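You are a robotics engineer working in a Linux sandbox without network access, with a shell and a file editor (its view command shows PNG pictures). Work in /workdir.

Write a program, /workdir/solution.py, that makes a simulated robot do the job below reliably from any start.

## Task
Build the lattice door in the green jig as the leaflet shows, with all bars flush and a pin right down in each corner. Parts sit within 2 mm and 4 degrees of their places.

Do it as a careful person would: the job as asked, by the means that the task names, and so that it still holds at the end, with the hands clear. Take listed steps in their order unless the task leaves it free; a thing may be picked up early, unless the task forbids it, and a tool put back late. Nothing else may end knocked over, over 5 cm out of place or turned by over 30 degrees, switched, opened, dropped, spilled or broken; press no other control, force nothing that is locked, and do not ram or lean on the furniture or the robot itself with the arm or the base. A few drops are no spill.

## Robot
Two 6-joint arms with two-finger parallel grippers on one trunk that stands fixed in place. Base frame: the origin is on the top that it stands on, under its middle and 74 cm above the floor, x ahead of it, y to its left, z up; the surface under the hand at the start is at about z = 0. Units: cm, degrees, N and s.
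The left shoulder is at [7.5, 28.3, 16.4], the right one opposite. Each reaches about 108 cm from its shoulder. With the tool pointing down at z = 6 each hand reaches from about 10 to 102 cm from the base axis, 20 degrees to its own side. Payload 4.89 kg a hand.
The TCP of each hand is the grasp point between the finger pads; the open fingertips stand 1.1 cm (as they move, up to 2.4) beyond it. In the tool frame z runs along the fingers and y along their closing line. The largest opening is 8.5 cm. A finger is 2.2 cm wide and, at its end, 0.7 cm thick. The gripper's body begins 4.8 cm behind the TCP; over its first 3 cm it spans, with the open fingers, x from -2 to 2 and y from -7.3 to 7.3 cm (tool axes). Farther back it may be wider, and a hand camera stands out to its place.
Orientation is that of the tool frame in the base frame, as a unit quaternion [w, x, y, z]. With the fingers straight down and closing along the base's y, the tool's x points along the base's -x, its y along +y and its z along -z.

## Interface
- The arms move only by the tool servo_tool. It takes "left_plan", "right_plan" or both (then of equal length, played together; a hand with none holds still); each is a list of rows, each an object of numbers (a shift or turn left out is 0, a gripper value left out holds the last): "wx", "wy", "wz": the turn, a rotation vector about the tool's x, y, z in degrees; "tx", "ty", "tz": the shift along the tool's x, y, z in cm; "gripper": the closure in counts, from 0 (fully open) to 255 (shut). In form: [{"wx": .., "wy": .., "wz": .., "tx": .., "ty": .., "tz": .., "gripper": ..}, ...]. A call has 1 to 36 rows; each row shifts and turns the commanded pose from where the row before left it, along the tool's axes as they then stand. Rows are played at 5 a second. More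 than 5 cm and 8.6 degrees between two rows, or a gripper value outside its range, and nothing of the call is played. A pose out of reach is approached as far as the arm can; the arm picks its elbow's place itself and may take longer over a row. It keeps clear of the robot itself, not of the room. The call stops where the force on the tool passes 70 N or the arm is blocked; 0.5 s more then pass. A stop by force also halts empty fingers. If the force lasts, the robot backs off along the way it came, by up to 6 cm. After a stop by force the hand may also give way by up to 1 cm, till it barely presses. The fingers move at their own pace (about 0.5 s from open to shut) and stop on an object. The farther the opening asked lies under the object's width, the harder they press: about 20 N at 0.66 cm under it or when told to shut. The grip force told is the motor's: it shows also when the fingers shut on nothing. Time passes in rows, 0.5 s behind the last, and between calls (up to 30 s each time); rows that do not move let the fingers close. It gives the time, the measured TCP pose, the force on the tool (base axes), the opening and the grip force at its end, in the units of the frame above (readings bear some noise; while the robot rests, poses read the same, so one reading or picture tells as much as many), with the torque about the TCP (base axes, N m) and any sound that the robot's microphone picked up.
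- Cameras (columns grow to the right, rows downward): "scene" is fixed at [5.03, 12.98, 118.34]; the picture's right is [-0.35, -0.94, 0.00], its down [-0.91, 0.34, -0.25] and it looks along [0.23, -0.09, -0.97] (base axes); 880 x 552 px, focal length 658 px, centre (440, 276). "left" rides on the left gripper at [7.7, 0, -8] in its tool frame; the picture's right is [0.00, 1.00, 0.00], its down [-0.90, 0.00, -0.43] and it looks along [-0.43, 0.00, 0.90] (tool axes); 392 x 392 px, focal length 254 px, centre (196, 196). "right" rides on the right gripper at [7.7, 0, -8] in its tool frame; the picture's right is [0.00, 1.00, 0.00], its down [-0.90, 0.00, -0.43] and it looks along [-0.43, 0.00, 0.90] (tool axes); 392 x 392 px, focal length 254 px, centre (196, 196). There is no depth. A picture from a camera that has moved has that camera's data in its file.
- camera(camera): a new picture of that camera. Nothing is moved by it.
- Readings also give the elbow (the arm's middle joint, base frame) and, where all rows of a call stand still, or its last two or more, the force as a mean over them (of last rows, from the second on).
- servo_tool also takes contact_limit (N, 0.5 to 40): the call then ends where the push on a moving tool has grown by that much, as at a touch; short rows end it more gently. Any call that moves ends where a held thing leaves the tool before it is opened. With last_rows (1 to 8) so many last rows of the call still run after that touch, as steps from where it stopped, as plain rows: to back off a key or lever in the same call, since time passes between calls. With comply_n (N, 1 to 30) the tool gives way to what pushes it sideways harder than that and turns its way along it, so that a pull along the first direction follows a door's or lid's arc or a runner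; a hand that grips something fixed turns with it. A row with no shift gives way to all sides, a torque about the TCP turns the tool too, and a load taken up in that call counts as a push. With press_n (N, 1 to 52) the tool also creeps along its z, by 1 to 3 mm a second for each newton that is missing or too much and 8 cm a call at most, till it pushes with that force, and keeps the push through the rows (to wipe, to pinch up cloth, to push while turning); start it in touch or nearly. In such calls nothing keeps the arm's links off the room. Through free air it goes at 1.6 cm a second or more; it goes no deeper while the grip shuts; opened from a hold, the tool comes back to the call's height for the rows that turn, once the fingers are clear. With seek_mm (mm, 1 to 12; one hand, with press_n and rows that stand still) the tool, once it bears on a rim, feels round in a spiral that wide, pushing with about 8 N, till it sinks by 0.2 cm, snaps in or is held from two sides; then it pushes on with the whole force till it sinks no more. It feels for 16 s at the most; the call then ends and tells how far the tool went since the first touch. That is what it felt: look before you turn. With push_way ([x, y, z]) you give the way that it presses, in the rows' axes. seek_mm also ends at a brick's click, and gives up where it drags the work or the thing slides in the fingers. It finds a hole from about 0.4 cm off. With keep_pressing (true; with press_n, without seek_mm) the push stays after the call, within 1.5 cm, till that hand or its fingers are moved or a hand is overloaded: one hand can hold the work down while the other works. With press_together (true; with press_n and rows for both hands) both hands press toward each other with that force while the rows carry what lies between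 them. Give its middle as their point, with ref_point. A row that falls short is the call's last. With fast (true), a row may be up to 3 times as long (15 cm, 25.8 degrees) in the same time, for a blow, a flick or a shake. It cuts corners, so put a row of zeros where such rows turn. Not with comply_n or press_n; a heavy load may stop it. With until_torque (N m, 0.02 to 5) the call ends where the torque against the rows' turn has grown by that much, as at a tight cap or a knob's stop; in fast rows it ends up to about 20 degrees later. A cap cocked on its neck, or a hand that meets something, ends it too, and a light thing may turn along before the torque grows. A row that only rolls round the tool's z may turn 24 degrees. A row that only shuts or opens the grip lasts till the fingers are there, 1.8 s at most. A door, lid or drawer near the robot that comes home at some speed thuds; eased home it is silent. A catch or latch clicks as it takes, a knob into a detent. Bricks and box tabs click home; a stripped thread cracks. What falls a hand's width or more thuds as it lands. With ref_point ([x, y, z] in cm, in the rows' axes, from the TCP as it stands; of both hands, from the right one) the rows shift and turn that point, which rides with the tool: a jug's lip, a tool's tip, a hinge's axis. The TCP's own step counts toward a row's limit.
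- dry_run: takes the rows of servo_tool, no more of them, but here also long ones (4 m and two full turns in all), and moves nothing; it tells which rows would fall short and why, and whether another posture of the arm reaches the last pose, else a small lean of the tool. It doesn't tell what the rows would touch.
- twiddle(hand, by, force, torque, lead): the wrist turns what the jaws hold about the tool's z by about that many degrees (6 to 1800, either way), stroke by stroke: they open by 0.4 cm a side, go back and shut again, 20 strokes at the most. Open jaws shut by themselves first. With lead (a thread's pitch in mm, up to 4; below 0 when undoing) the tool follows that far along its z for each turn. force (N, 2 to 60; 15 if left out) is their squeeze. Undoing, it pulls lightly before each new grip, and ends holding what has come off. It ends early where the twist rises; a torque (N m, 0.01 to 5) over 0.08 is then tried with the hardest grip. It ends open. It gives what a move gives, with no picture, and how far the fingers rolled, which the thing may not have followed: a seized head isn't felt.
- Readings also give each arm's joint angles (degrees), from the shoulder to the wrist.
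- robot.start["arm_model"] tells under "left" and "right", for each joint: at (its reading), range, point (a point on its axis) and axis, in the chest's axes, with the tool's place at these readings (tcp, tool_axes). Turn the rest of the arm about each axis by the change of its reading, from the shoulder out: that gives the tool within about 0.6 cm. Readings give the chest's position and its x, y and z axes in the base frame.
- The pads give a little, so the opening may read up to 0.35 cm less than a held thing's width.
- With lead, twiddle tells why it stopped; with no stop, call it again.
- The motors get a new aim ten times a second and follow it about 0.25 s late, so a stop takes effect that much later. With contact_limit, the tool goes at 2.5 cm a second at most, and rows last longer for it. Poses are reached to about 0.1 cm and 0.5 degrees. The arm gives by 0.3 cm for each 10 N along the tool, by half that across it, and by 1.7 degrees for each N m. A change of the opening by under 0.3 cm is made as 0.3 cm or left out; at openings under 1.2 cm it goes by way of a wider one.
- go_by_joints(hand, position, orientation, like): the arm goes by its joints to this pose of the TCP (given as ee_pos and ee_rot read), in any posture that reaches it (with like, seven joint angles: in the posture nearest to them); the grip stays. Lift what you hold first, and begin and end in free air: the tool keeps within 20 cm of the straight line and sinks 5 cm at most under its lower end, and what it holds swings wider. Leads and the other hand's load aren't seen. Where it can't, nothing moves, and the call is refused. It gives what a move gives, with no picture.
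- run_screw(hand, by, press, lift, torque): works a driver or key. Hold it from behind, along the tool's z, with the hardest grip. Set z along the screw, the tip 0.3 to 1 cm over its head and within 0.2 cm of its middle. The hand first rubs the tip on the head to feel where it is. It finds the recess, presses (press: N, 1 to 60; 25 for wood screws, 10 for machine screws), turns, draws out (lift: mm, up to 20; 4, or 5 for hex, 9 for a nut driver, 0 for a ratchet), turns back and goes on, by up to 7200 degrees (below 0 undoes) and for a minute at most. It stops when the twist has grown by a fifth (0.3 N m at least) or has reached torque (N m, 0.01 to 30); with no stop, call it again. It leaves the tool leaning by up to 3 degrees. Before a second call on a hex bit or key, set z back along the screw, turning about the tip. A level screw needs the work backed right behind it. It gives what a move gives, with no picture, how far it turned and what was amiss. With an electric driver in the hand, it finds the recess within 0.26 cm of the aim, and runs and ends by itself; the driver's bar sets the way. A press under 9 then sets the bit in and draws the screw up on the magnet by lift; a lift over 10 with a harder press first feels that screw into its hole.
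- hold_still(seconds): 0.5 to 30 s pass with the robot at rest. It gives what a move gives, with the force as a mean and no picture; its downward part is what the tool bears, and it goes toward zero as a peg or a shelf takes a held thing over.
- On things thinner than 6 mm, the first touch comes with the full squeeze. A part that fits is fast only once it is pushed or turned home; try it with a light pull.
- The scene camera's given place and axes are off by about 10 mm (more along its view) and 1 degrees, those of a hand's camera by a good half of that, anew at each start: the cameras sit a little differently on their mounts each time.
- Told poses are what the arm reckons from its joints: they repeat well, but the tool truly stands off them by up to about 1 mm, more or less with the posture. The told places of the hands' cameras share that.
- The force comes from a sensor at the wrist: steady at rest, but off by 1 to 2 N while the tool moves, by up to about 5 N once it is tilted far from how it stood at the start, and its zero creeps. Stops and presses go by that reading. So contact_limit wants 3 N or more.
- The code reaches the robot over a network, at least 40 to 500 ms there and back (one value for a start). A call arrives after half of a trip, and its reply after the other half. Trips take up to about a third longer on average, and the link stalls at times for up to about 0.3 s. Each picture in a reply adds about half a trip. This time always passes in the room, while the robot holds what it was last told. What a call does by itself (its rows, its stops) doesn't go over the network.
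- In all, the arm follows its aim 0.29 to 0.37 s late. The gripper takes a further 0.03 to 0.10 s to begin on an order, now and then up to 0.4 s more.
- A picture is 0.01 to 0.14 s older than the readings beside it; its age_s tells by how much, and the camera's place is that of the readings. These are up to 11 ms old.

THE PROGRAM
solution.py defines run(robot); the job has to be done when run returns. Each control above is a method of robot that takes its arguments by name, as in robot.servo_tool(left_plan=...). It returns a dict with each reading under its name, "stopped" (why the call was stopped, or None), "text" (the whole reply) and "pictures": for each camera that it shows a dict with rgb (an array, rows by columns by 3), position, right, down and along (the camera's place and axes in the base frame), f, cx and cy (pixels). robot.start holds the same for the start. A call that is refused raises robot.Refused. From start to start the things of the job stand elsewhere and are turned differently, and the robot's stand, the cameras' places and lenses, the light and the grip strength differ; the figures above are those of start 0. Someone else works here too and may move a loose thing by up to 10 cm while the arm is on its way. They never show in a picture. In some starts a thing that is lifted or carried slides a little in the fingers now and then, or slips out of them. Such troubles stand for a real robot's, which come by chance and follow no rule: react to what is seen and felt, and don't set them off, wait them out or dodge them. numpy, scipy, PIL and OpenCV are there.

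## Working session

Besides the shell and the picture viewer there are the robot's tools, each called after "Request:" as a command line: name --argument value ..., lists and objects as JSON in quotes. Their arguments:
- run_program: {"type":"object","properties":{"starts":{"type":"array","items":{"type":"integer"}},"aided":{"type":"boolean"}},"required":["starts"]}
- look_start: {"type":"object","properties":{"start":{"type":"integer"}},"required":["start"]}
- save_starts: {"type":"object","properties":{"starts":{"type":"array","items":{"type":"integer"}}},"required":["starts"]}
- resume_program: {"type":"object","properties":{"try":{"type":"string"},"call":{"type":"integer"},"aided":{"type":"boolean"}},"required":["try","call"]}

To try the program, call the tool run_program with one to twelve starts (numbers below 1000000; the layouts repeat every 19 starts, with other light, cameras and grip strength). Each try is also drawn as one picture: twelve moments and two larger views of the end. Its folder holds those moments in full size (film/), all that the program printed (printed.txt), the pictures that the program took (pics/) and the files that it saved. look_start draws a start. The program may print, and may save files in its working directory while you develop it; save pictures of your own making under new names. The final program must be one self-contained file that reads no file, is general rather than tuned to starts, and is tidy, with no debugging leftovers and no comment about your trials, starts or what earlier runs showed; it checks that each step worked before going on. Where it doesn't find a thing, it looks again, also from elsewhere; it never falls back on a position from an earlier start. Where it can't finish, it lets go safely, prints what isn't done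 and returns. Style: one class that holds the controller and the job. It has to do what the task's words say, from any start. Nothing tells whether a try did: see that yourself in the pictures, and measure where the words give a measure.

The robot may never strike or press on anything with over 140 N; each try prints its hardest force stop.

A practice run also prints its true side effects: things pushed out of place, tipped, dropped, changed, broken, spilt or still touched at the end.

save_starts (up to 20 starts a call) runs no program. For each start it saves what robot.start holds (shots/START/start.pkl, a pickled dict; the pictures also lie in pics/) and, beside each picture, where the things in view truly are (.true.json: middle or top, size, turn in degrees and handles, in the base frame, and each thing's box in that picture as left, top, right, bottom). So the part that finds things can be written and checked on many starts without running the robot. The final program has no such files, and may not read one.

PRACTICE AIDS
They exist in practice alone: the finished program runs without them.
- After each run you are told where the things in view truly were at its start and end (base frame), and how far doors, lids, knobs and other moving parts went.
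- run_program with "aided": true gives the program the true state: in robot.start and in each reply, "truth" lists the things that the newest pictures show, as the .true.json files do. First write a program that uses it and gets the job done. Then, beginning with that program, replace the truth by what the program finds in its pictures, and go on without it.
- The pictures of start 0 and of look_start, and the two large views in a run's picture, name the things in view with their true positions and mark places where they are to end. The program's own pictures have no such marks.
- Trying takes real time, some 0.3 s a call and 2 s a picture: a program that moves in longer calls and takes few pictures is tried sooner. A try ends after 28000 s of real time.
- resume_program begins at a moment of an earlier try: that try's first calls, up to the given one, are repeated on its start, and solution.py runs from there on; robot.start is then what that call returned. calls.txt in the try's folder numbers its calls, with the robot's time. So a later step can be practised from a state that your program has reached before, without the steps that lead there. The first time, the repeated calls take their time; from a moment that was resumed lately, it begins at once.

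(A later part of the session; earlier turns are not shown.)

View /workdir/view/m0.png

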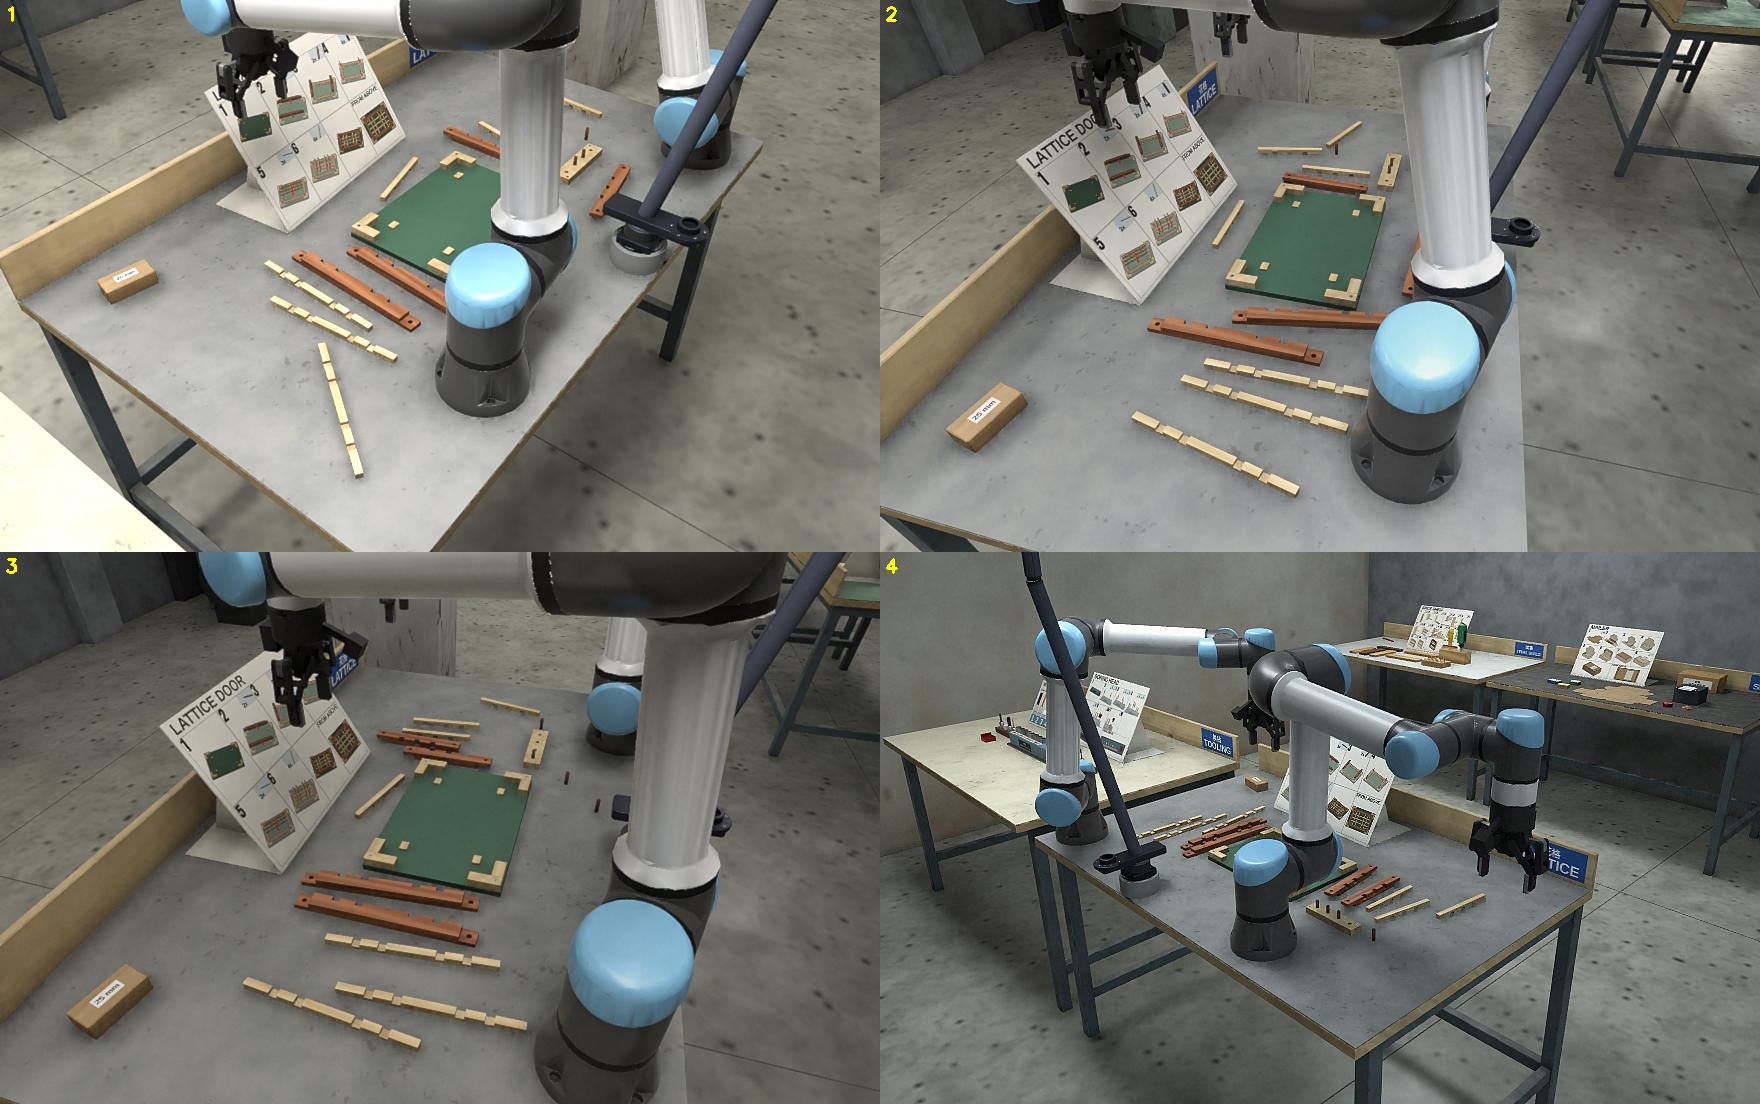

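View /workdir/view/m1.png

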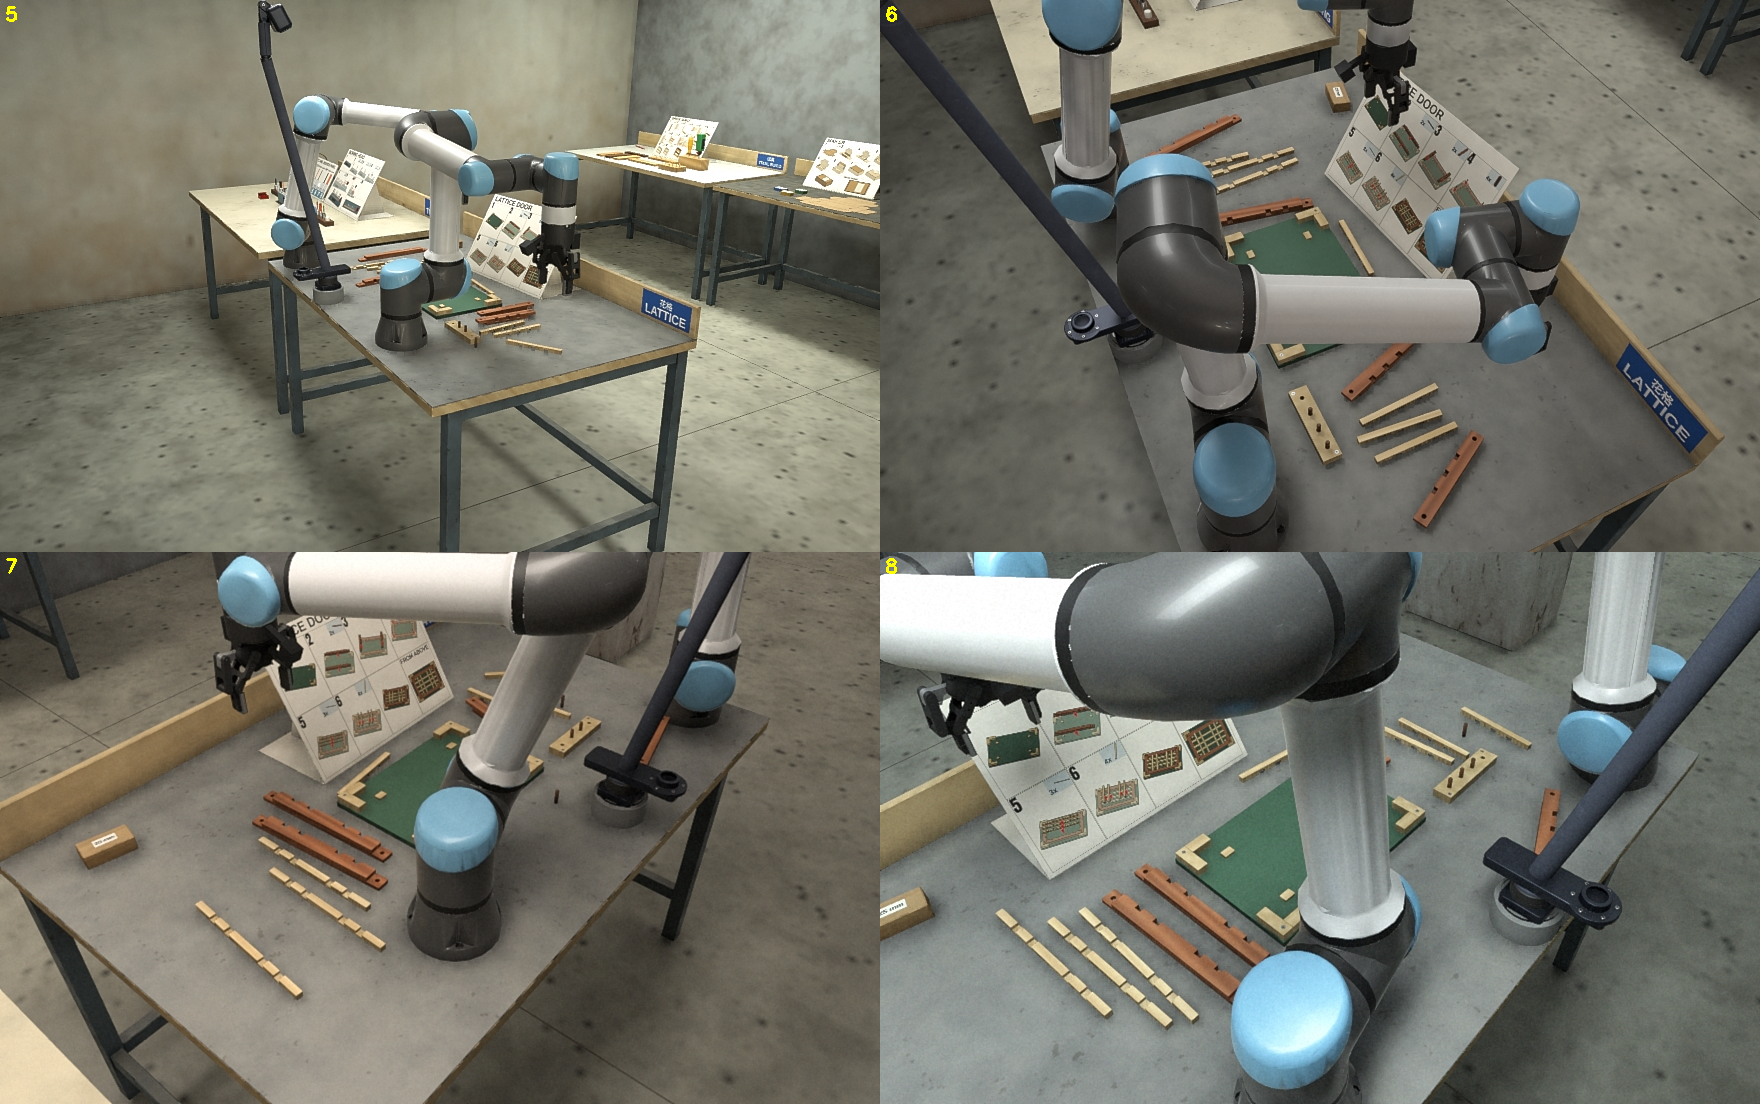

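View /workdir/view/m2.png

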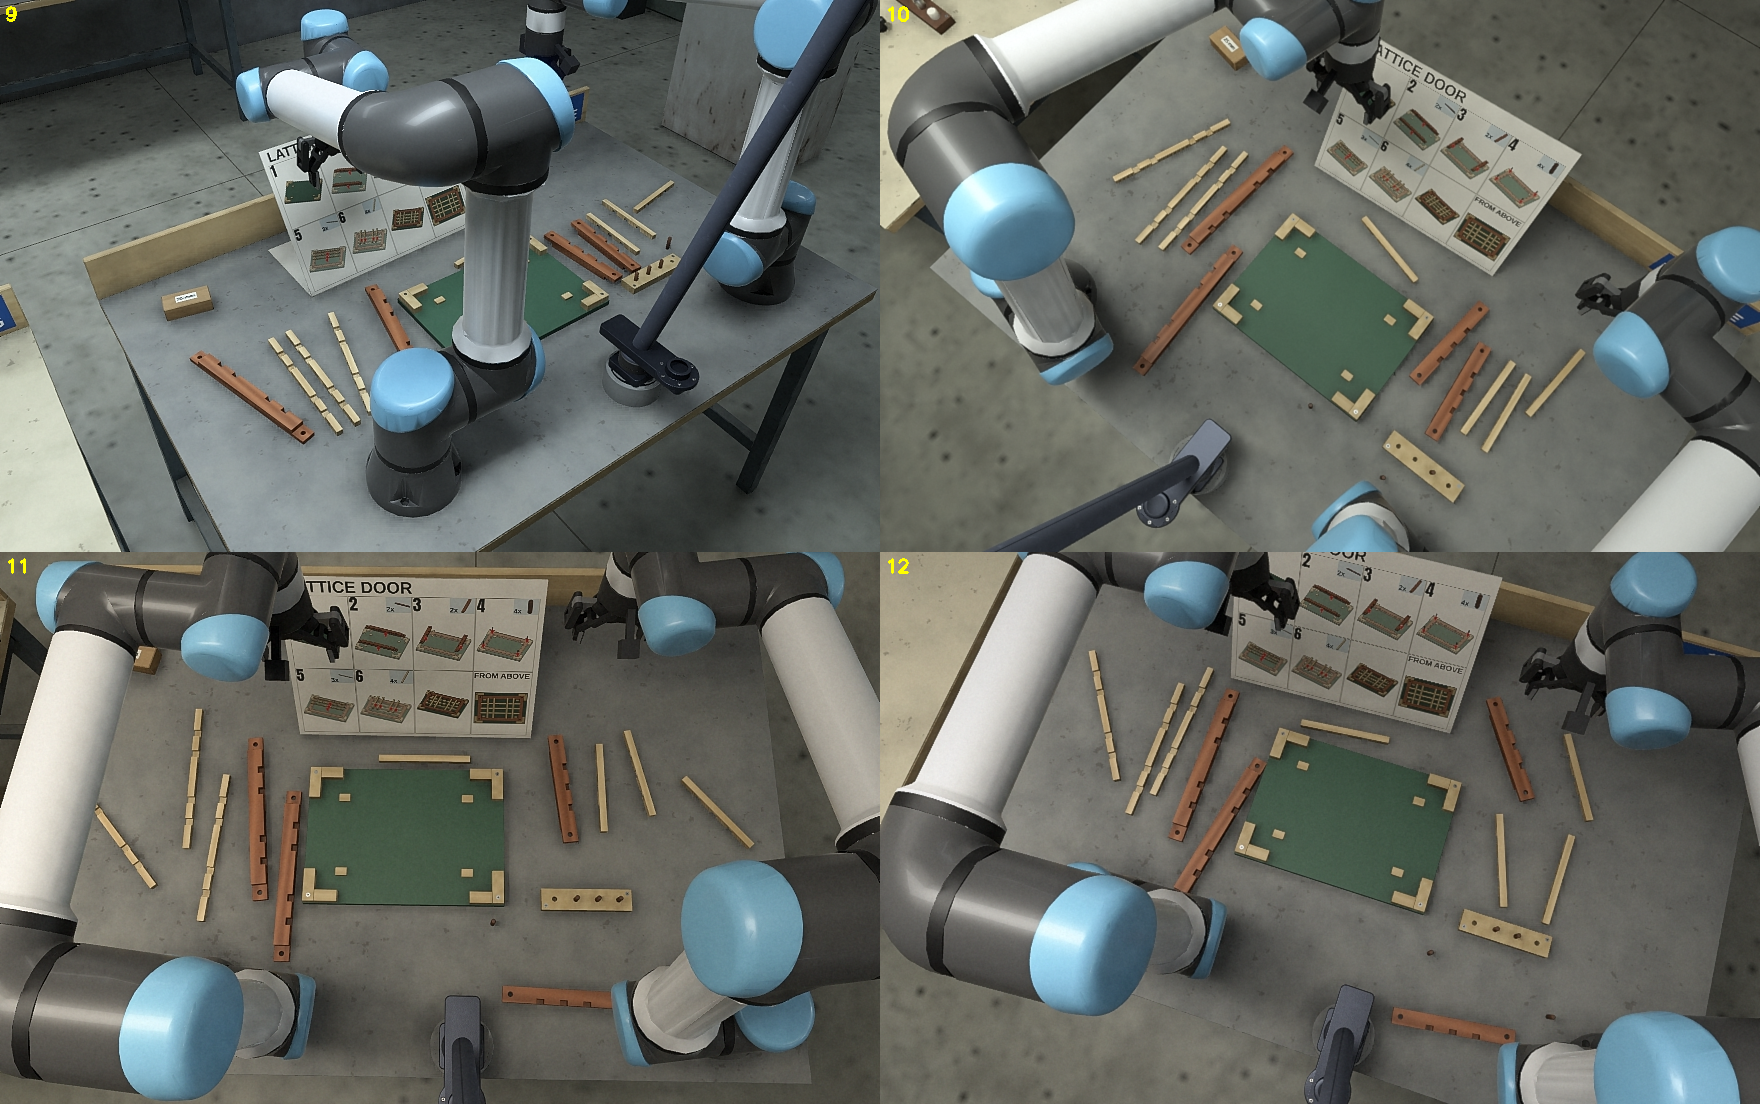

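View /workdir/view/m3.png

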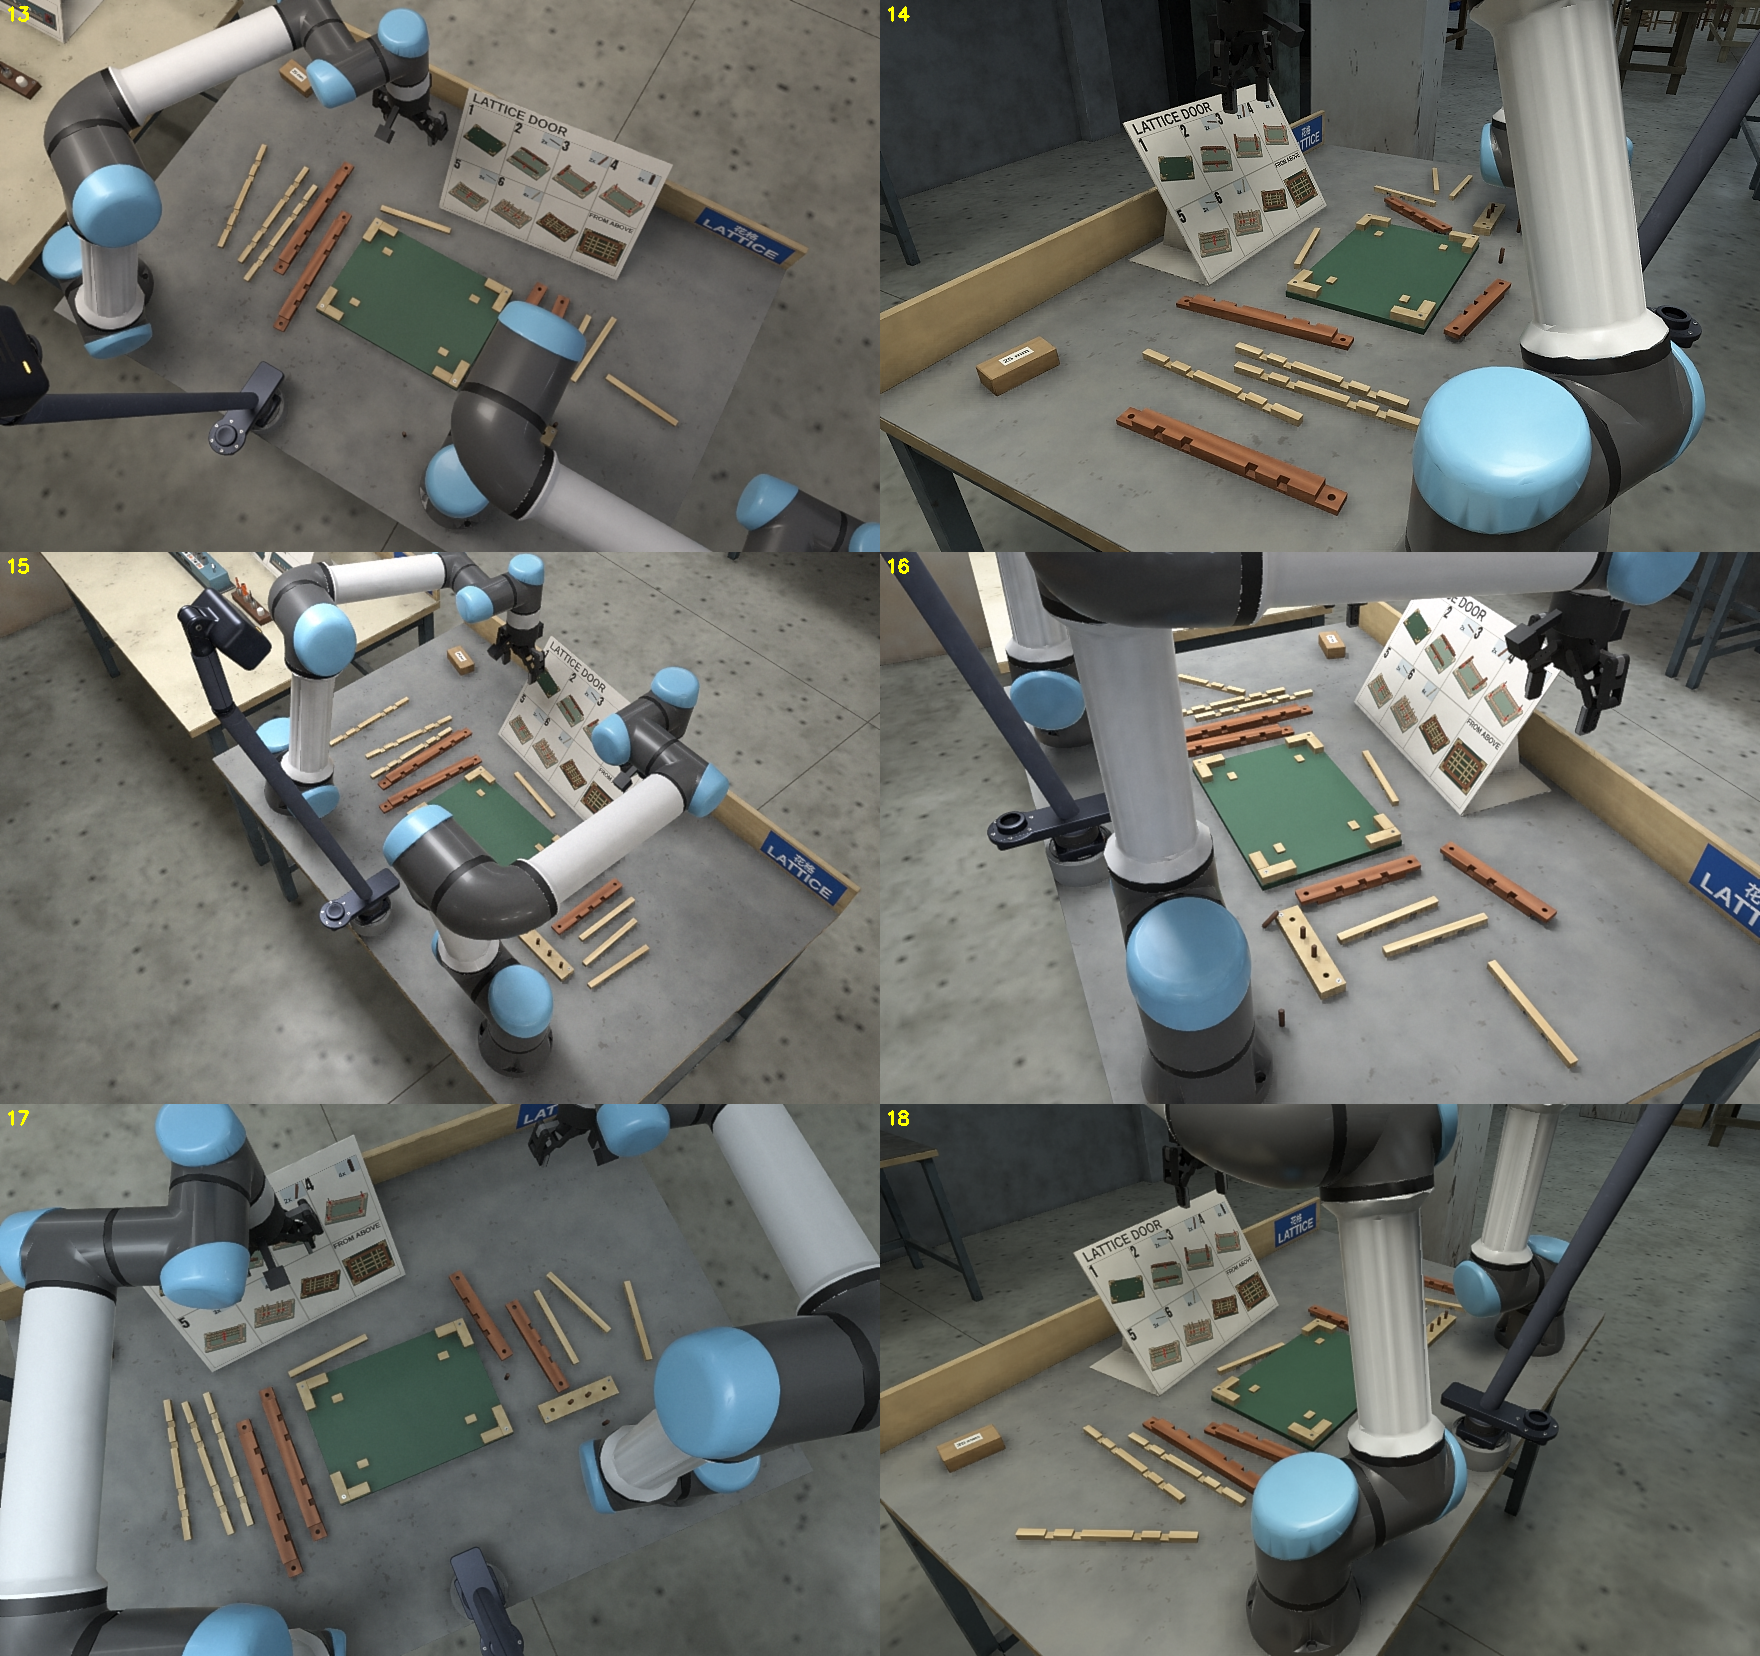

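```bash
cd /workdir; cat > truth.py <<'E'
import json
def truth(i):
    out=[]
    for c in ('scene','left','right'):
        t=json.load(open(f'/workdir/shots/{i}/pics/000_{c}.true.json'))
        for th in t['things']:
            if not any(o['name']==th['name'] and o['centre']==th['centre'] for o in out): out.append(th)
    return out
E
python3 -c "
from truth import *
import pickle
ab={'long frame stile':'S','short frame rail':'R','long lattice bar':'L','short lattice bar':'B','corner pin':'P','leaflet':'leaf','setting block':'blk'}
for i in range(19):
    s=pickle.load(open(f'shots/{i}/start.pkl','rb'))
    print('start',i, s['left_ee_pos'],s['right_ee_pos'],s['chest position'], s['arm_model']['left']['point'][0], s['arm_model']['right']['point'][0], 'f',s['pictures']['left']['f'],s['pictures']['right']['f'],s['pictures']['left']['rgb'].shape)
    T=truth(i)
    for n in sorted(set(t['name'] for t in T)):
        print('   ',ab.get(n,n),' '.join('(%.0f,%.0f%s|%d%s)'%(t['centre'][0],t['centre'][1],',%.1f'%t['centre'][2] if n=='corner pin' else '',t['yaw'],' tilt%d'%t['tilt'] if t['tilt'] else '') for t in T if t['name']==n), set(tuple(t['size']) for t in T if t['name']==n) if i in (0,5,16) else '')
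"
```

```text
start 0 [52.18, 33.44, 33.94] [54.34, -13.93, 32.58] [0.0, -0.01, 16.4] [6.0, 42.0, 0.0] [6.0, -42.0, 0.0] f 253.7 253.7 (392, 392, 3)
    P (24,-16,2.0|-90) (24,-19,2.0|-90) (26,-25,1.6|102) (20,-34,1.6|-59) {(0.8, 0.8, 3.2)}
    leaf (70,15|-90) {(42.0, 19.3, 26.5)}
    S (29,32|175) (37,38|0) {(30.0, 2.6, 1.8)}
    L (41,43|-174) (36,48|2) (40,55|-16) {(26.4, 1.2, 1.2)}
    R (41,-14|-22) (10,-22|107) {(20.0, 2.6, 1.8)}
    B (35,-22|1) (40,-26|6) (35,-40|104) (54,7|101) {(16.4, 1.2, 1.2)}
start 1 [58.63, 34.01, 28.25] [66.37, -22.58, 26.49] [-0.01, 0.01, 16.39] [6.0, 42.0, 0.0] [6.0, -42.0, 0.0] f 253.7 253.7 (392, 392, 3)
    P (24,-19,2.0|-90) (24,-23,2.0|-90) (28,-32,1.6|95) 
    leaf (69,14|-84) 
    S (29,32|-4) (36,38|-3) 
    L (40,44|-3) (33,48|4) (20,60|145) 
    blk (69,62|-102) 
    R (13,-16|100) (45,-14|-1) 
    B (43,-21|-13) (38,-44|174) (52,7|-76) 
start 2 [58.98, 11.63, 30.42] [54.64, -28.15, 28.33] [0.0, -0.0, 16.39] [6.0, 42.0, 0.0] [6.0, -42.0, 0.0] f 253.7 253.7 (392, 392, 3)
    P (34,-38,1.6|-23) 
    leaf (63,4|-93) 
    S (23,21|11) (36,29|0) 
    L (25,35|1) (28,40|-5) (32,49|169) 
    R (9,2|-93) (33,-22|-2) 
    B (32,-28|4) (45,-36|13) (34,-48|69) (49,-2|-89) 
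start 3 [54.48, 13.47, 28.49] [58.58, -36.79, 26.96] [-0.01, 0.01, 16.39] [6.0, 42.0, 0.0] [6.0, -42.0, 0.0] f 253.7 253.7 (392, 392, 3)
    P (9,-11,1.6|-161) (24,-26,2.0|-72) (16,-20,1.6|-164) (24,-42,1.6|48) 
    leaf (70,2|-90) 
    S (41,21|4) (39,27|0) 
    L (33,32|5) (28,41|2) (41,45|175) 
    R (42,-21|1) (51,-26|178) 
    B (48,-31|5) (47,-37|-174) (34,-51|167) (52,-4|-104) 
start 4 [38.51, -5.08, 31.59] [20.59, -92.72, 29.87] [0.01, -0.01, 16.4] [6.0, 42.0, 0.0] [6.0, -42.0, 0.0] f 253.7 253.7 (392, 392, 3)
    P (24,-44,2.0|-90) (24,-58,1.6|165) 
    leaf (70,-3|-91) 
    S (34,7|177) (37,12|-1) 
    L (45,18|-173) (32,23|1) (26,28|178) 
    R (41,-36|8) (40,-43|2) 
    B (41,-49|0) (39,-55|-10) (51,-63|-6) (54,-11|-113) 
start 5 [47.41, -2.58, 29.58] [20.71, -92.06, 30.04] [0.03, 0.01, 16.4] [6.0, 42.0, 0.0] [6.0, -42.0, 0.0] f 253.7 253.7 (392, 392, 3)
    leaf (68,-11|-83) {(42.0, 19.3, 26.5)}
    S (28,9|6) (41,35|-178) {(30.0, 2.6, 1.8)}
    L (39,16|-3) (37,22|-4) (29,26|1) {(26.4, 1.2, 1.2)}
    R (45,-37|180) (42,-43|-4) {(20.0, 2.6, 1.8)}
    B (36,-48|4) (39,-52|0) (36,-64|-56) (50,-14|-94) {(16.4, 1.2, 1.2)}
start 6 [55.52, 8.06, 33.99] [52.72, -40.45, 25.3] [-0.0, 0.01, 16.42] [6.0, 42.0, 0.0] [6.0, -42.0, 0.0] f 253.7 253.7 (392, 392, 3)
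    P (24,-29,2.0|-90) (24,-33,2.0|-90) (24,-36,2.0|-90) 
    leaf (67,9|-81) 
    S (32,23|-8) (28,52|-164) 
    L (37,34|5) (37,38|1) (27,42|176) 
    R (41,-25|21) (41,-50|-151) 
    B (40,-34|3) (38,-38|-5) (39,-42|0) (50,4|-93) 
start 7 [43.29, 43.68, 29.13] [46.75, -8.17, 34.74] [0.02, -0.0, 16.41] [6.0, 42.0, 0.0] [6.0, -42.0, 0.0] f 253.7 253.7 (392, 392, 3)
    P (10,5,1.6|-132) (19,-14,2.0|-90) (19,-18,2.0|-90) (28,-26,1.6|-78) 
    leaf (59,8|-89) 
    S (40,38|3) (36,44|4) 
    L (32,48|0) (24,53|179) (28,66|-5) 
    R (5,-24|103) (36,-10|-16) 
    B (40,-17|-2) (32,-22|3) (44,-31|45) (44,22|-83) 
start 8 [60.49, 39.99, 27.13] [62.05, -25.45, 33.78] [-0.01, -0.0, 16.39] [6.0, 42.0, 0.0] [6.0, -42.0, 0.0] f 253.7 253.7 (392, 392, 3)
    P (24,-16,2.0|-90) (24,-19,2.0|-90) (24,-23,2.0|-90) (31,-31,1.6|143) 
    leaf (68,22|-91) 
    S (35,32|1) (34,38|3) 
    L (36,43|-1) (38,46|2) (46,51|2) 
    R (6,-18|-67) (46,-14|174) 
    B (36,-22|2) (35,-26|-2) (28,-37|174) (53,-2|-97) 
start 9 [54.08, 26.76, 25.45] [52.38, -20.1, 28.67] [0.01, 0.0, 16.4] [6.0, 42.0, 0.0] [6.0, -42.0, 0.0] f 253.7 253.7 (392, 392, 3)
    P (19,-21,2.0|-90) (19,-24,2.0|-90) (19,-28,2.0|-90) (24,-36,1.6|77) 
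    leaf (63,15|-88) 
    S (36,57|16) (34,27|-12) 
    L (33,38|-13) (33,44|180) (33,48|0) 
    R (31,-17|5) (31,-24|-3) 
    B (34,-29|-3) (36,-36|-2) (39,-48|101) (46,-2|98) 
start 10 [59.51, 14.87, 28.28] [52.59, -37.76, 31.08] [0.02, -0.01, 16.4] [6.0, 42.0, 0.0] [6.0, -42.0, 0.0] f 253.7 253.7 (392, 392, 3)
    P (24,-33,2.0|-90) 
    leaf (70,0|-86) 
    S (20,21|-178) (43,28|-4) 
    L (39,33|1) (37,38|0) (43,46|-21) 
    R (45,-22|-6) (39,-28|5) 
    B (41,-34|0) (41,-38|4) (51,-42|-6) (53,-2|75) 
start 11 [51.12, 23.09, 35.32] [59.59, -21.37, 26.26] [-0.02, 0.01, 16.39] [6.0, 42.0, 0.0] [6.0, -42.0, 0.0] f 253.7 253.7 (392, 392, 3)
    P (20,-5,1.6|-85) (24,-19,2.0|-90) (24,-23,2.0|-90) (24,-26,2.0|-90) 
    leaf (64,9|-90) 
    S (28,30|0) (38,36|6) 
    L (33,43|176) (45,48|1) (35,62|41) 
    R (8,-17|-93) (44,-18|6) 
    B (44,-25|1) (47,-32|-167) (40,-45|-139) (49,7|-90) 
start 12 [51.16, 30.87, 31.81] [54.05, -15.19, 27.55] [0.01, 0.01, 16.38] [6.0, 42.0, 0.0] [6.0, -42.0, 0.0] f 253.7 253.7 (392, 392, 3)
    P (17,-10,1.6|-94) (24,-19,2.0|-90) (24,-23,2.0|-90) (13,-31,1.6|-46) 
    leaf (65,19|-87) 
    S (26,31|-11) (37,38|0) 
    L (42,44|-3) (37,48|0) (40,59|33) 
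    R (7,-17|-82) (56,-14|32) 
    B (36,-17|17) (36,-28|-3) (55,-27|-153) (50,16|96) 
start 13 [56.02, -2.77, 30.24] [20.7, -91.68, 27.6] [-0.0, 0.03, 16.4] [6.0, 42.0, 0.0] [6.0, -42.0, 0.0] f 253.7 253.7 (392, 392, 3)
    leaf (68,-28|-84) 
    S (30,8|4) (41,14|1) 
    L (34,19|-1) (37,22|0) (37,31|-167) 
    R (42,-37|-1) (42,-43|6) 
    B (42,-49|1) (45,-52|-5) (40,-66|-96) (52,-5|100) 
start 14 [56.07, -2.37, 30.92] [24.2, -91.89, 34.51] [0.0, 0.01, 16.41] [6.0, 42.0, 0.0] [6.0, -42.0, 0.0] f 253.7 253.7 (392, 392, 3)
    P (18,-27,1.6|19) (24,-44,2.0|-90) (24,-48,2.0|-90) (17,-43,1.6|-168) 
    leaf (69,-16|-92) 
    S (35,37|-179) (46,11|4) 
    L (33,19|-1) (30,22|1) (43,27|-4) 
    R (17,-8|79) (38,-40|148) 
    B (45,-50|-11) (35,-62|-91) (42,-64|-71) (52,-15|-76) 
start 15 [61.07, 20.09, 24.75] [47.67, -29.4, 34.95] [-0.0, -0.02, 16.38] [6.0, 42.0, 0.0] [6.0, -42.0, 0.0] f 253.7 253.7 (392, 392, 3)
    leaf (67,2|-95) 
    S (35,22|-5) (39,30|1) 
    L (37,33|0) (40,38|-7) (35,50|-179) 
    blk (69,52|-102) 
    R (46,-23|-1) (39,-29|0) 
    B (40,-34|-1) (37,-39|2) (34,-44|-5) (52,2|-97) 
start 16 [53.18, 17.93, 25.36] [56.49, -33.21, 31.74] [0.02, -0.0, 16.39] [6.0, 42.0, 0.0] [6.0, -42.0, 0.0] f 253.7 253.7 (392, 392, 3)
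    P (21,-24,1.3|100 tilt48) (24,-29,2.0|-90) (24,-33,2.0|-90) (16,-40,1.6|24) {(0.8, 0.8, 3.2)}
    leaf (71,6|-92) {(42.0, 19.3, 26.5)}
    S (30,23|-3) (37,28|0) {(30.0, 2.6, 1.8)}
    L (42,34|180) (37,38|0) (34,50|-51) {(26.4, 1.2, 1.2)}
    R (55,-31|-75) (36,-22|-2) {(20.0, 2.6, 1.8)}
    B (37,-31|2) (41,-36|-3) (45,-52|-91) (53,0|80) {(16.4, 1.2, 1.2)}
start 17 [55.37, 9.02, 34.97] [60.16, -40.61, 25.12] [-0.01, 0.0, 16.4] [6.0, 42.0, 0.0] [6.0, -42.0, 0.0] f 253.7 253.7 (392, 392, 3)
    P (33,-20,1.6|68) (18,-34,1.6|-157) 
    leaf (68,11|-84) 
    S (34,23|1) (30,29|0) 
    L (39,34|0) (39,38|1) (41,43|-9) 
    R (46,-21|-172) (37,-28|6) 
    B (39,-33|3) (42,-40|21) (34,-49|169) (50,10|-85) 
start 18 [55.85, 5.6, 35.22] [54.42, -51.97, 27.78] [0.0, -0.0, 16.37] [6.0, 42.0, 0.0] [6.0, -42.0, 0.0] f 253.7 253.7 (392, 392, 3)
    P (24,-29,2.0|-90) (24,-33,2.0|-90) 
    leaf (68,2|-84) 
    S (27,22|7) (37,29|-1) 
    L (38,33|0) (46,38|177) (36,50|-145) 
    R (42,-21|178) (31,-52|-178) 
    B (36,-29|-25) (38,-38|4) (30,-43|14) (50,2|-105) 
```

```bash
cd /workdir; cat > explore_base.py <<'E'
import numpy as np, pickle, time
from scipy.spatial.transform import Rotation as Rot
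DOWN=np.diag([-1.,1.,-1.])
def rz(a): return Rot.from_euler('z',a,degrees=True).as_matrix()
def ry(a): return Rot.from_euler('y',a,degrees=True).as_matrix()
def rx(a): return Rot.from_euler('x',a,degrees=True).as_matrix()
def q2R(q): return Rot.from_quat([q[1],q[2],q[3],q[0]]).as_matrix()
CAM=np.array([7.7,0,-8.]); ALONG=np.array([-0.43,0,0.903])
class X:
    def __init__(s,robot):
        s.r=robot; s.last=robot.start; s.log=[]; s.shots=[]
    def pose(s,h): return np.array(s.last[h+'_ee_pos']), q2R(s.last[h+'_ee_rot'])
    def call(s,name,**k):
        t=time.time(); r=getattr(s.r,name)(**k)
        if 'left_ee_pos' in r: s.last=r
        s.log.append((name,k,{a:b for a,b in r.items() if a!='pictures'},list(r.get('pictures',{}))))
        return r
    def rows(s,h,wps,step=4.5,ang=8.0):
        p,R=s.pose(h); rows=[]
        for p1,R1 in wps:
            p1=np.array(p1,float); rv=Rot.from_matrix(R.T@R1).as_rotvec(degrees=True)
            n=max(1,int(np.ceil(max(np.linalg.norm(p1-p)/step,np.linalg.norm(rv)/ang))))
            d=(p1-p)/n; dR=Rot.from_rotvec(rv/n,degrees=True).as_matrix()
            for i in range(n):
                t=R.T@d; w=rv/n
                rows.append(dict(tx=t[0],ty=t[1],tz=t[2],wx=w[0],wy=w[1],wz=w[2])); R=R@dR
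            p=p1
        return [{a:float(b) for a,b in r.items()} for r in rows]
    def go(s,h,wps,grip=None,step=4.5,ang=8.0,still=0,**k):
        rows=s.rows(h,wps,step,ang)+[{} for _ in range(still)]
        if grip is not None: rows[0]['gripper']=grip
        for i in range(0,len(rows),36):
            r=s.call('servo_tool',**{h+'_plan':rows[i:i+36]},**k)
            if r['stopped']: print('STOP',r['stopped']); break
        p,R=s.pose(h)
        if wps: print(h,'t',r['time_s'],'err',np.round(p-wps[-1][0],3),np.round(Rot.from_matrix(R@wps[-1][1].T).as_rotvec(degrees=True),2),'pics',list(r.get('pictures',{})))
        return r
    def shot(s,h,tag='',cam=None):
        r=s.call('camera',camera=cam or h); pic=dict(r['pictures'][cam or h]); pic['tag']=tag; pic['hand']=h
        pic['p'],pic['R']=s.pose(h); pic['truth']=r.get('truth'); pic['width']=s.last[h+'_grip_width']; s.shots.append(pic); return r
    def view(s,h,target,dist,yaw=0,pitch=0,roll=0):
        R=rz(yaw)@ry(pitch)@rx(roll)@DOWN
        return np.array(target,float)-R@(CAM+dist*ALONG),R
    def save(s):
        pickle.dump(dict(log=s.log,shots=s.shots),open('rec.pkl','wb'))
E
cat explore_base.py > solution.py; cat >> solution.py <<'E'
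def run(robot):
    x=X(robot)
    try:
        r=x.go('left',[([40,25,30],DOWN)]); print(r['text']); print(r.keys())
        r=x.shot('left','first'); print(r['text']); print(r.keys())
        x.go('right',[([40,-35,30],DOWN)])
        for z,xx in ((19.0,72.5),(7.0,65.5)):
            for y in (30.5,20.2,9.8,-0.5):
                x.go('left',[x.view('left',[xx,y,z+1.5],19,0,-38)]); x.shot('left','leaf')
        x.go('left',[([40,10,25],DOWN)]); x.shot('left','jig')
        r=x.call('dry_run',left_plan=[dict(tx=25,ty=-50,tz=22)]); print(r)
        r=x.call('dry_run',right_plan=[dict(tx=24,ty=-5,tz=27)]); print(r)
        r=x.call('hold_still',seconds=0.5); print(r['text'])
    finally: x.save()
E
```

```text
(no output)
```

Request:
run_program --starts '[0]' --aided true

```text
start 0: the program ran to its end; ended at 22 s after 24 calls; force stops 0; side effects: none; picture: runs/002_start0/film.png
truly, at the start (base frame, cm): long frame stile middle [28.6, 32.2, 0.9], turned 175.0 degrees; short frame rail middle [40.6, -14.2, 0.9], turned -22.0 degrees; long frame stile middle [37.0, 38.0, 0.9], turned 0.0 degrees; short frame rail middle [9.5, -22.0, 0.9], turned 107.0 degrees; long lattice bar middle [41.1, 43.2, 0.6], turned -174.0 degrees; long lattice bar middle [35.8, 48.1, 0.6], turned 2.0 degrees; long lattice bar middle [39.5, 55.0, 0.6], turned -16.0 degrees; short lattice bar middle [34.7, -21.8, 0.6], turned 1.0 degrees; short lattice bar middle [39.5, -26.2, 0.6], turned 6.0 degrees; short lattice bar middle [35.0, -39.6, 0.6], turned 104.0 degrees; short lattice bar middle [54.5, 6.6, 0.6], turned 101.0 degrees; corner pin middle [24.0, -15.6, 2.0], turned -90.0 degrees; corner pin middle [24.0, -19.2, 2.0], turned -90.0 degrees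; corner pin middle [26.3, -24.8, 1.6], turned 102.0 degrees; corner pin middle [20.1, -33.5, 1.6], turned -59.0 degrees; leaflet middle [70.5, 15.0, 13.3], turned -90.0 degrees
truly, at the end (base frame, cm): long frame stile middle [28.6, 32.2, 0.9], turned 175.0 degrees; short frame rail middle [40.6, -14.2, 0.9], turned -22.0 degrees; long frame stile middle [37.0, 38.0, 0.9], turned 0.0 degrees; short frame rail middle [9.5, -22.0, 0.9], turned 107.0 degrees; long lattice bar middle [41.1, 43.2, 0.6], turned -174.0 degrees; long lattice bar middle [35.8, 48.1, 0.6], turned 2.0 degrees; long lattice bar middle [39.5, 55.0, 0.6], turned -16.0 degrees; short lattice bar middle [34.7, -21.8, 0.6], turned 1.0 degrees; short lattice bar middle [39.5, -26.2, 0.6], turned 6.0 degrees; short lattice bar middle [35.0, -39.6, 0.6], turned 104.0 degrees; short lattice bar middle [54.5, 6.6, 0.6], turned 101.0 degrees; corner pin middle [24.0, -15.6, 2.0], turned -90.0 degrees; corner pin middle [24.0, -19.2, 2.0], turned -90.0 degrees; corner pin middle [26.3, -24.8, 1.6], turned 102.0 degrees; corner pin middle [20.1, -33.5, 1.6], turned -59.0 degrees; leaflet middle [70.5, 15.0, 13.3], turned -90.0 degrees
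ame rail', 'centre': [9.5, -22.0, 0.9], 'size': [20.0, 2.6, 1.8], 'yaw': 107.0, 'tilt': 0, 'foot_top_z': [0.0, 1.8]}, {'name': 'long lattice bar', 'centre': [41.1, 43.2, 0.6], 'size': [26.4, 1.2, 1.2], 'yaw': -174.0, 'tilt': 0, 'foot_top_z': [0.0, 1.2]}, {'name': 'long lattice bar', 'centre': [35.8, 48.1, 0.6], 'size': [26.4, 1.2, 1.2], 'yaw': 2.0, 'tilt': 0, 'foot_top_z': [0.0, 1.2]}, {'name': 'long lattice bar', 'centre': [39.5, 55.0, 0.6], 'size': [26.4, 1.2, 1.2], 'yaw': -16.0, 'tilt': 0, 'foot_top_z': [0.0, 1.2]}, {'name': 'short lattice bar', 'centre': [34.7, -21.8, 0.6], 'size': [16.4, 1.2, 1.2], 'yaw': 1.0, 'tilt': 0, 'foot_top_z': [0.0, 1.2]}, {'name': 'short lattice bar', 'centre': [39.5, -26.2, 0.6], 'size': [16.4, 1.2, 1.2], 'yaw': 6.0, 'tilt': 0, 'foot_top_z': [0.0, 1.2]}, {'name': 'short lattice bar', 'centre': [35.0, -39.6, 0.6], 'size': [16.4, 1.2, 1.2], 'yaw': 104.0, 'tilt': 0, 'foot_top_z': [0.0, 1.2]}, {'name': 'short lattice bar', 'centre': [54.5, 6.6, 0.6], 'size': [16.4, 1.2, 1.2], 'yaw': 101.0, 'tilt': 0, 'foot_top_z': [0.0, 1.2]}, {'name': 'corner pin', 'centre': [24.0, -15.6, 2.0], 'size': [0.8, 0.8, 3.2], 'yaw': -90.0, 'tilt': 0, 'foot_top_z': [0.4, 3.6]}, {'name': 'corner pin', 'centre': [24.0, -19.2, 2.0], 'size': [0.8, 0.8, 3.2], 'yaw': -90.0, 'tilt': 0, 'foot_top_z': [0.4, 3.6]}, {'name': 'corner pin', 'centre': [26.3, -24.8, 1.6], 'size': [0.8, 0.8, 3.2], 'yaw': 102.0, 'tilt': 0, 'foot_top_z': [0.0, 3.2]}, {'name': 'corner pin', 'centre': [20.1, -33.5, 1.6], 'size': [0.8, 0.8, 3.2], 'yaw': -59.0, 'tilt': 0, 'foot_top_z': [0.0, 3.2]}, {'name': 'leaflet', 'centre': [70.5, 15.0, 13.3], 'size': [42.0, 19.3, 26.5], 'yaw': -90.0, 'tilt': 0, 'foot_top_z': [0.0, 26.5]}], 'pictures': {}}
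time_s: 21.9
left_ee_pos: [40.0, 10.08, 25.02]
left_ee_rot: [-0.001, 0.001, 1.0, -0.002]
left_force: [-0.1, -1.3, -0.1]
left_mean force: [-0.25, -1.11, -0.59]
left_ft_torque: [0.19, -0.03, -0.01]
left_grip_width: 8.53
left_finger_force: 0.1
left_joint angles: [26.4, -4.5, 0.0, 108.6, 104.1, 89.8, 26.2]
left_elbow: [2.7, 42.9, 58.81]
right_ee_pos: [40.01, -34.96, 29.99]
right_ee_rot: [0.0, 0.0, 1.0, 0.0]
right_force: [0.1, 0.3, -0.2]
right_mean force: [-0.11, 0.51, -0.22]
right_ft_torque: [-0.04, 0.02, -0.01]
right_grip_width: 8.53
right_finger_force: 0.1
right_joint angles: [-11.0, -23.8, 0.0, 115.4, 91.6, 90.0, -11.0]
right_elbow: [-10.71, -38.0, 55.3]
chest position: [0.0, -0.01, 16.4]
chest axes: [[1.0, 0.0, 0.0], [0.0, 1.0, 0.0], [0.0, 0.0, 1.0]]
```

```bash
cd /workdir; ls -R runs/002_start0 | head -60; cut -c1-260 runs/002_start0/printed.txt | head -100; cat runs/002_start0/calls.txt | cut -c1-200
```

```text
runs/002_start0:
calls.txt
film
film.png
pics
printed.txt
rec.pkl
solution.py

runs/002_start0/film:
00_0s.png
01_0s.png
02_6s.png
03_6s.png
04_6s.png
05_13s.png
06_13s.png
07_20s.png
08_20s.png
09_20s.png
10_22s.png
11_22s.png

runs/002_start0/pics:
000_left.json
000_left.png
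000_right.json
000_right.png
000_scene.json
000_scene.png
002_left.json
002_left.png
006_left.json
006_left.png
008_left.json
008_left.png
010_left.json
010_left.png
012_left.json
012_left.png
015_left.json
015_left.png
017_left.json
017_left.png
019_left.json
019_left.png
021_left.json
021_left.png
024_left.json
024_left.png
left t 1.6 err [ 0.04 -0.03  0.02] [ 0.11 -0.11  0.  ] pics []
time_s: 1.6
left_ee_pos: [40.04, 24.97, 30.02]
left_ee_rot: [0.001, 0.0, 1.0, 0.001]
left_force: [-0.6, -0.5, 0.0]
left_ft_torque: [0.06, -0.08, -0.01]
left_grip_width: 8.53
left_finger_force: 0.1
left_joint angles: [6.0, -18.6, 0.0, 112.2, 93.7, 90.1, 6.1]
left_elbow: [-7.51, 42.69, 56.7]
right_ee_pos: [54.34, -13.93, 32.57]
right_ee_rot: [0.0, 0.0, 1.0, 0.0]
right_force: [0.0, -0.1, -0.2]
right_ft_torque: [0.03, 0.0, 0.0]
right_grip_width: 8.53
right_finger_force: 0.0
right_joint angles: [16.3, 6.9, 0.0, 85.7, 92.6, 90.0, 16.2]
right_elbow: [10.71, -39.9, 58.58]
left joints allow a turn about the tool's z of: [180.0, -170.0]
chest position: [0.0, -0.01, 16.4]
chest axes: [[1.0, 0.0001, 0.0], [-0.0001, 1.0, 0.0], [0.0, 0.0, 1.0]]
dict_keys(['stopped', 'text', 'time_s', 'left_ee_pos', 'left_ee_rot', 'left_force', 'left_ft_torque', 'left_grip_width', 'left_finger_force', 'left_joint angles', 'left_elbow', 'right_ee_pos', 'right_ee_rot', 'right_force', 'right_ft_torque', 'right_grip_width
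taken
dict_keys(['stopped', 'text', 'taken', 'truth', 'pictures'])
right t 3.7 err [-0.03  0.02 -0.02] [ 0.23 -0.11  0.  ] pics []
left t 6.1 err [-0.112  0.07  -0.016] [ 0.04  0.19 -0.11] pics []
left t 7.7 err [ 0.068 -0.06   0.044] [ 0.07 -0.28  0.15] pics []
left t 9.2 err [0.048 0.05  0.034] [ 0.07 -0.28  0.15] pics []
left t 10.8 err [-0.052 -0.07   0.034] [-0.29  0.44  0.14] pics []
left t 13.4 err [0.208 0.08  0.064] [-0.18 -0.17 -0.18] pics []
left t 15.0 err [-0.042  0.01  -0.096] [ 0.22 -0.03  0.07] pics []
left t 16.6 err [-0.082 -0.02   0.024] [ 0.18 -0.03  0.18] pics []
left t 18.2 err [-0.012  0.01  -0.006] [ 0.22 -0.07 -0.29] pics []
left t 20.4 err [0.   0.08 0.05] [-0.46 -0.34 -0.11] pics []
{'stopped': None, 'text': 'left hand would fall short: row 1 (row 1: the arm would meet the other arm; short by 20.9 cm and 0.0 degrees; no clear posture reaches the last pose from here)', 'left hand would fall short': 'row 1 (row 1: the arm would meet the oth
{'stopped': None, 'text': "right hand would fall short: row 1 (row 1: the arm would meet the robot's body; short by 13.5 cm and 0.0 degrees; no clear posture reaches the last pose from here)", 'right hand would fall short': "row 1 (row 1: the arm would meet th
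time_s: 21.9
left_ee_pos: [40.0, 10.08, 25.02]
left_ee_rot: [-0.001, 0.001, 1.0, -0.002]
left_force: [-0.1, -1.3, -0.1]
left_mean force: [-0.25, -1.11, -0.59]
left_ft_torque: [0.19, -0.03, -0.01]
left_grip_width: 8.53
left_finger_force: 0.1
left_joint angles: [26.4, -4.5, 0.0, 108.6, 104.1, 89.8, 26.2]
left_elbow: [2.7, 42.9, 58.81]
right_ee_pos: [40.01, -34.96, 29.99]
right_ee_rot: [0.0, 0.0, 1.0, 0.0]
right_force: [0.1, 0.3, -0.2]
right_mean force: [-0.11, 0.51, -0.22]
right_ft_torque: [-0.04, 0.02, -0.01]
right_grip_width: 8.53
right_finger_force: 0.1
right_joint angles: [-11.0, -23.8, 0.0, 115.4, 91.6, 90.0, -11.0]
right_elbow: [-10.71, -38.0, 55.3]
chest position: [0.0, -0.01, 16.4]
chest axes: [[1.0, 0.0, 0.0], [0.0, 1.0, 0.0], [0.0, 0.0, 1.0]]
1 1.6 s servo_tool
2 1.7 s camera
3 3.7 s servo_tool
4 6.1 s servo_tool
5 6.2 s camera
6 7.7 s servo_tool
7 7.8 s camera
8 9.2 s servo_tool
9 9.4 s camera
10 10.8 s servo_tool
11 11.0 s camera
12 13.4 s servo_tool
13 13.5 s camera
14 15.0 s servo_tool
15 15.1 s camera
16 16.6 s servo_tool
17 16.7 s camera
18 18.2 s servo_tool
19 18.3 s camera
20 20.4 s servo_tool
21 20.5 s camera
22 20.7 s dry_run
23 20.8 s dry_run
24 21.9 s hold_still
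```

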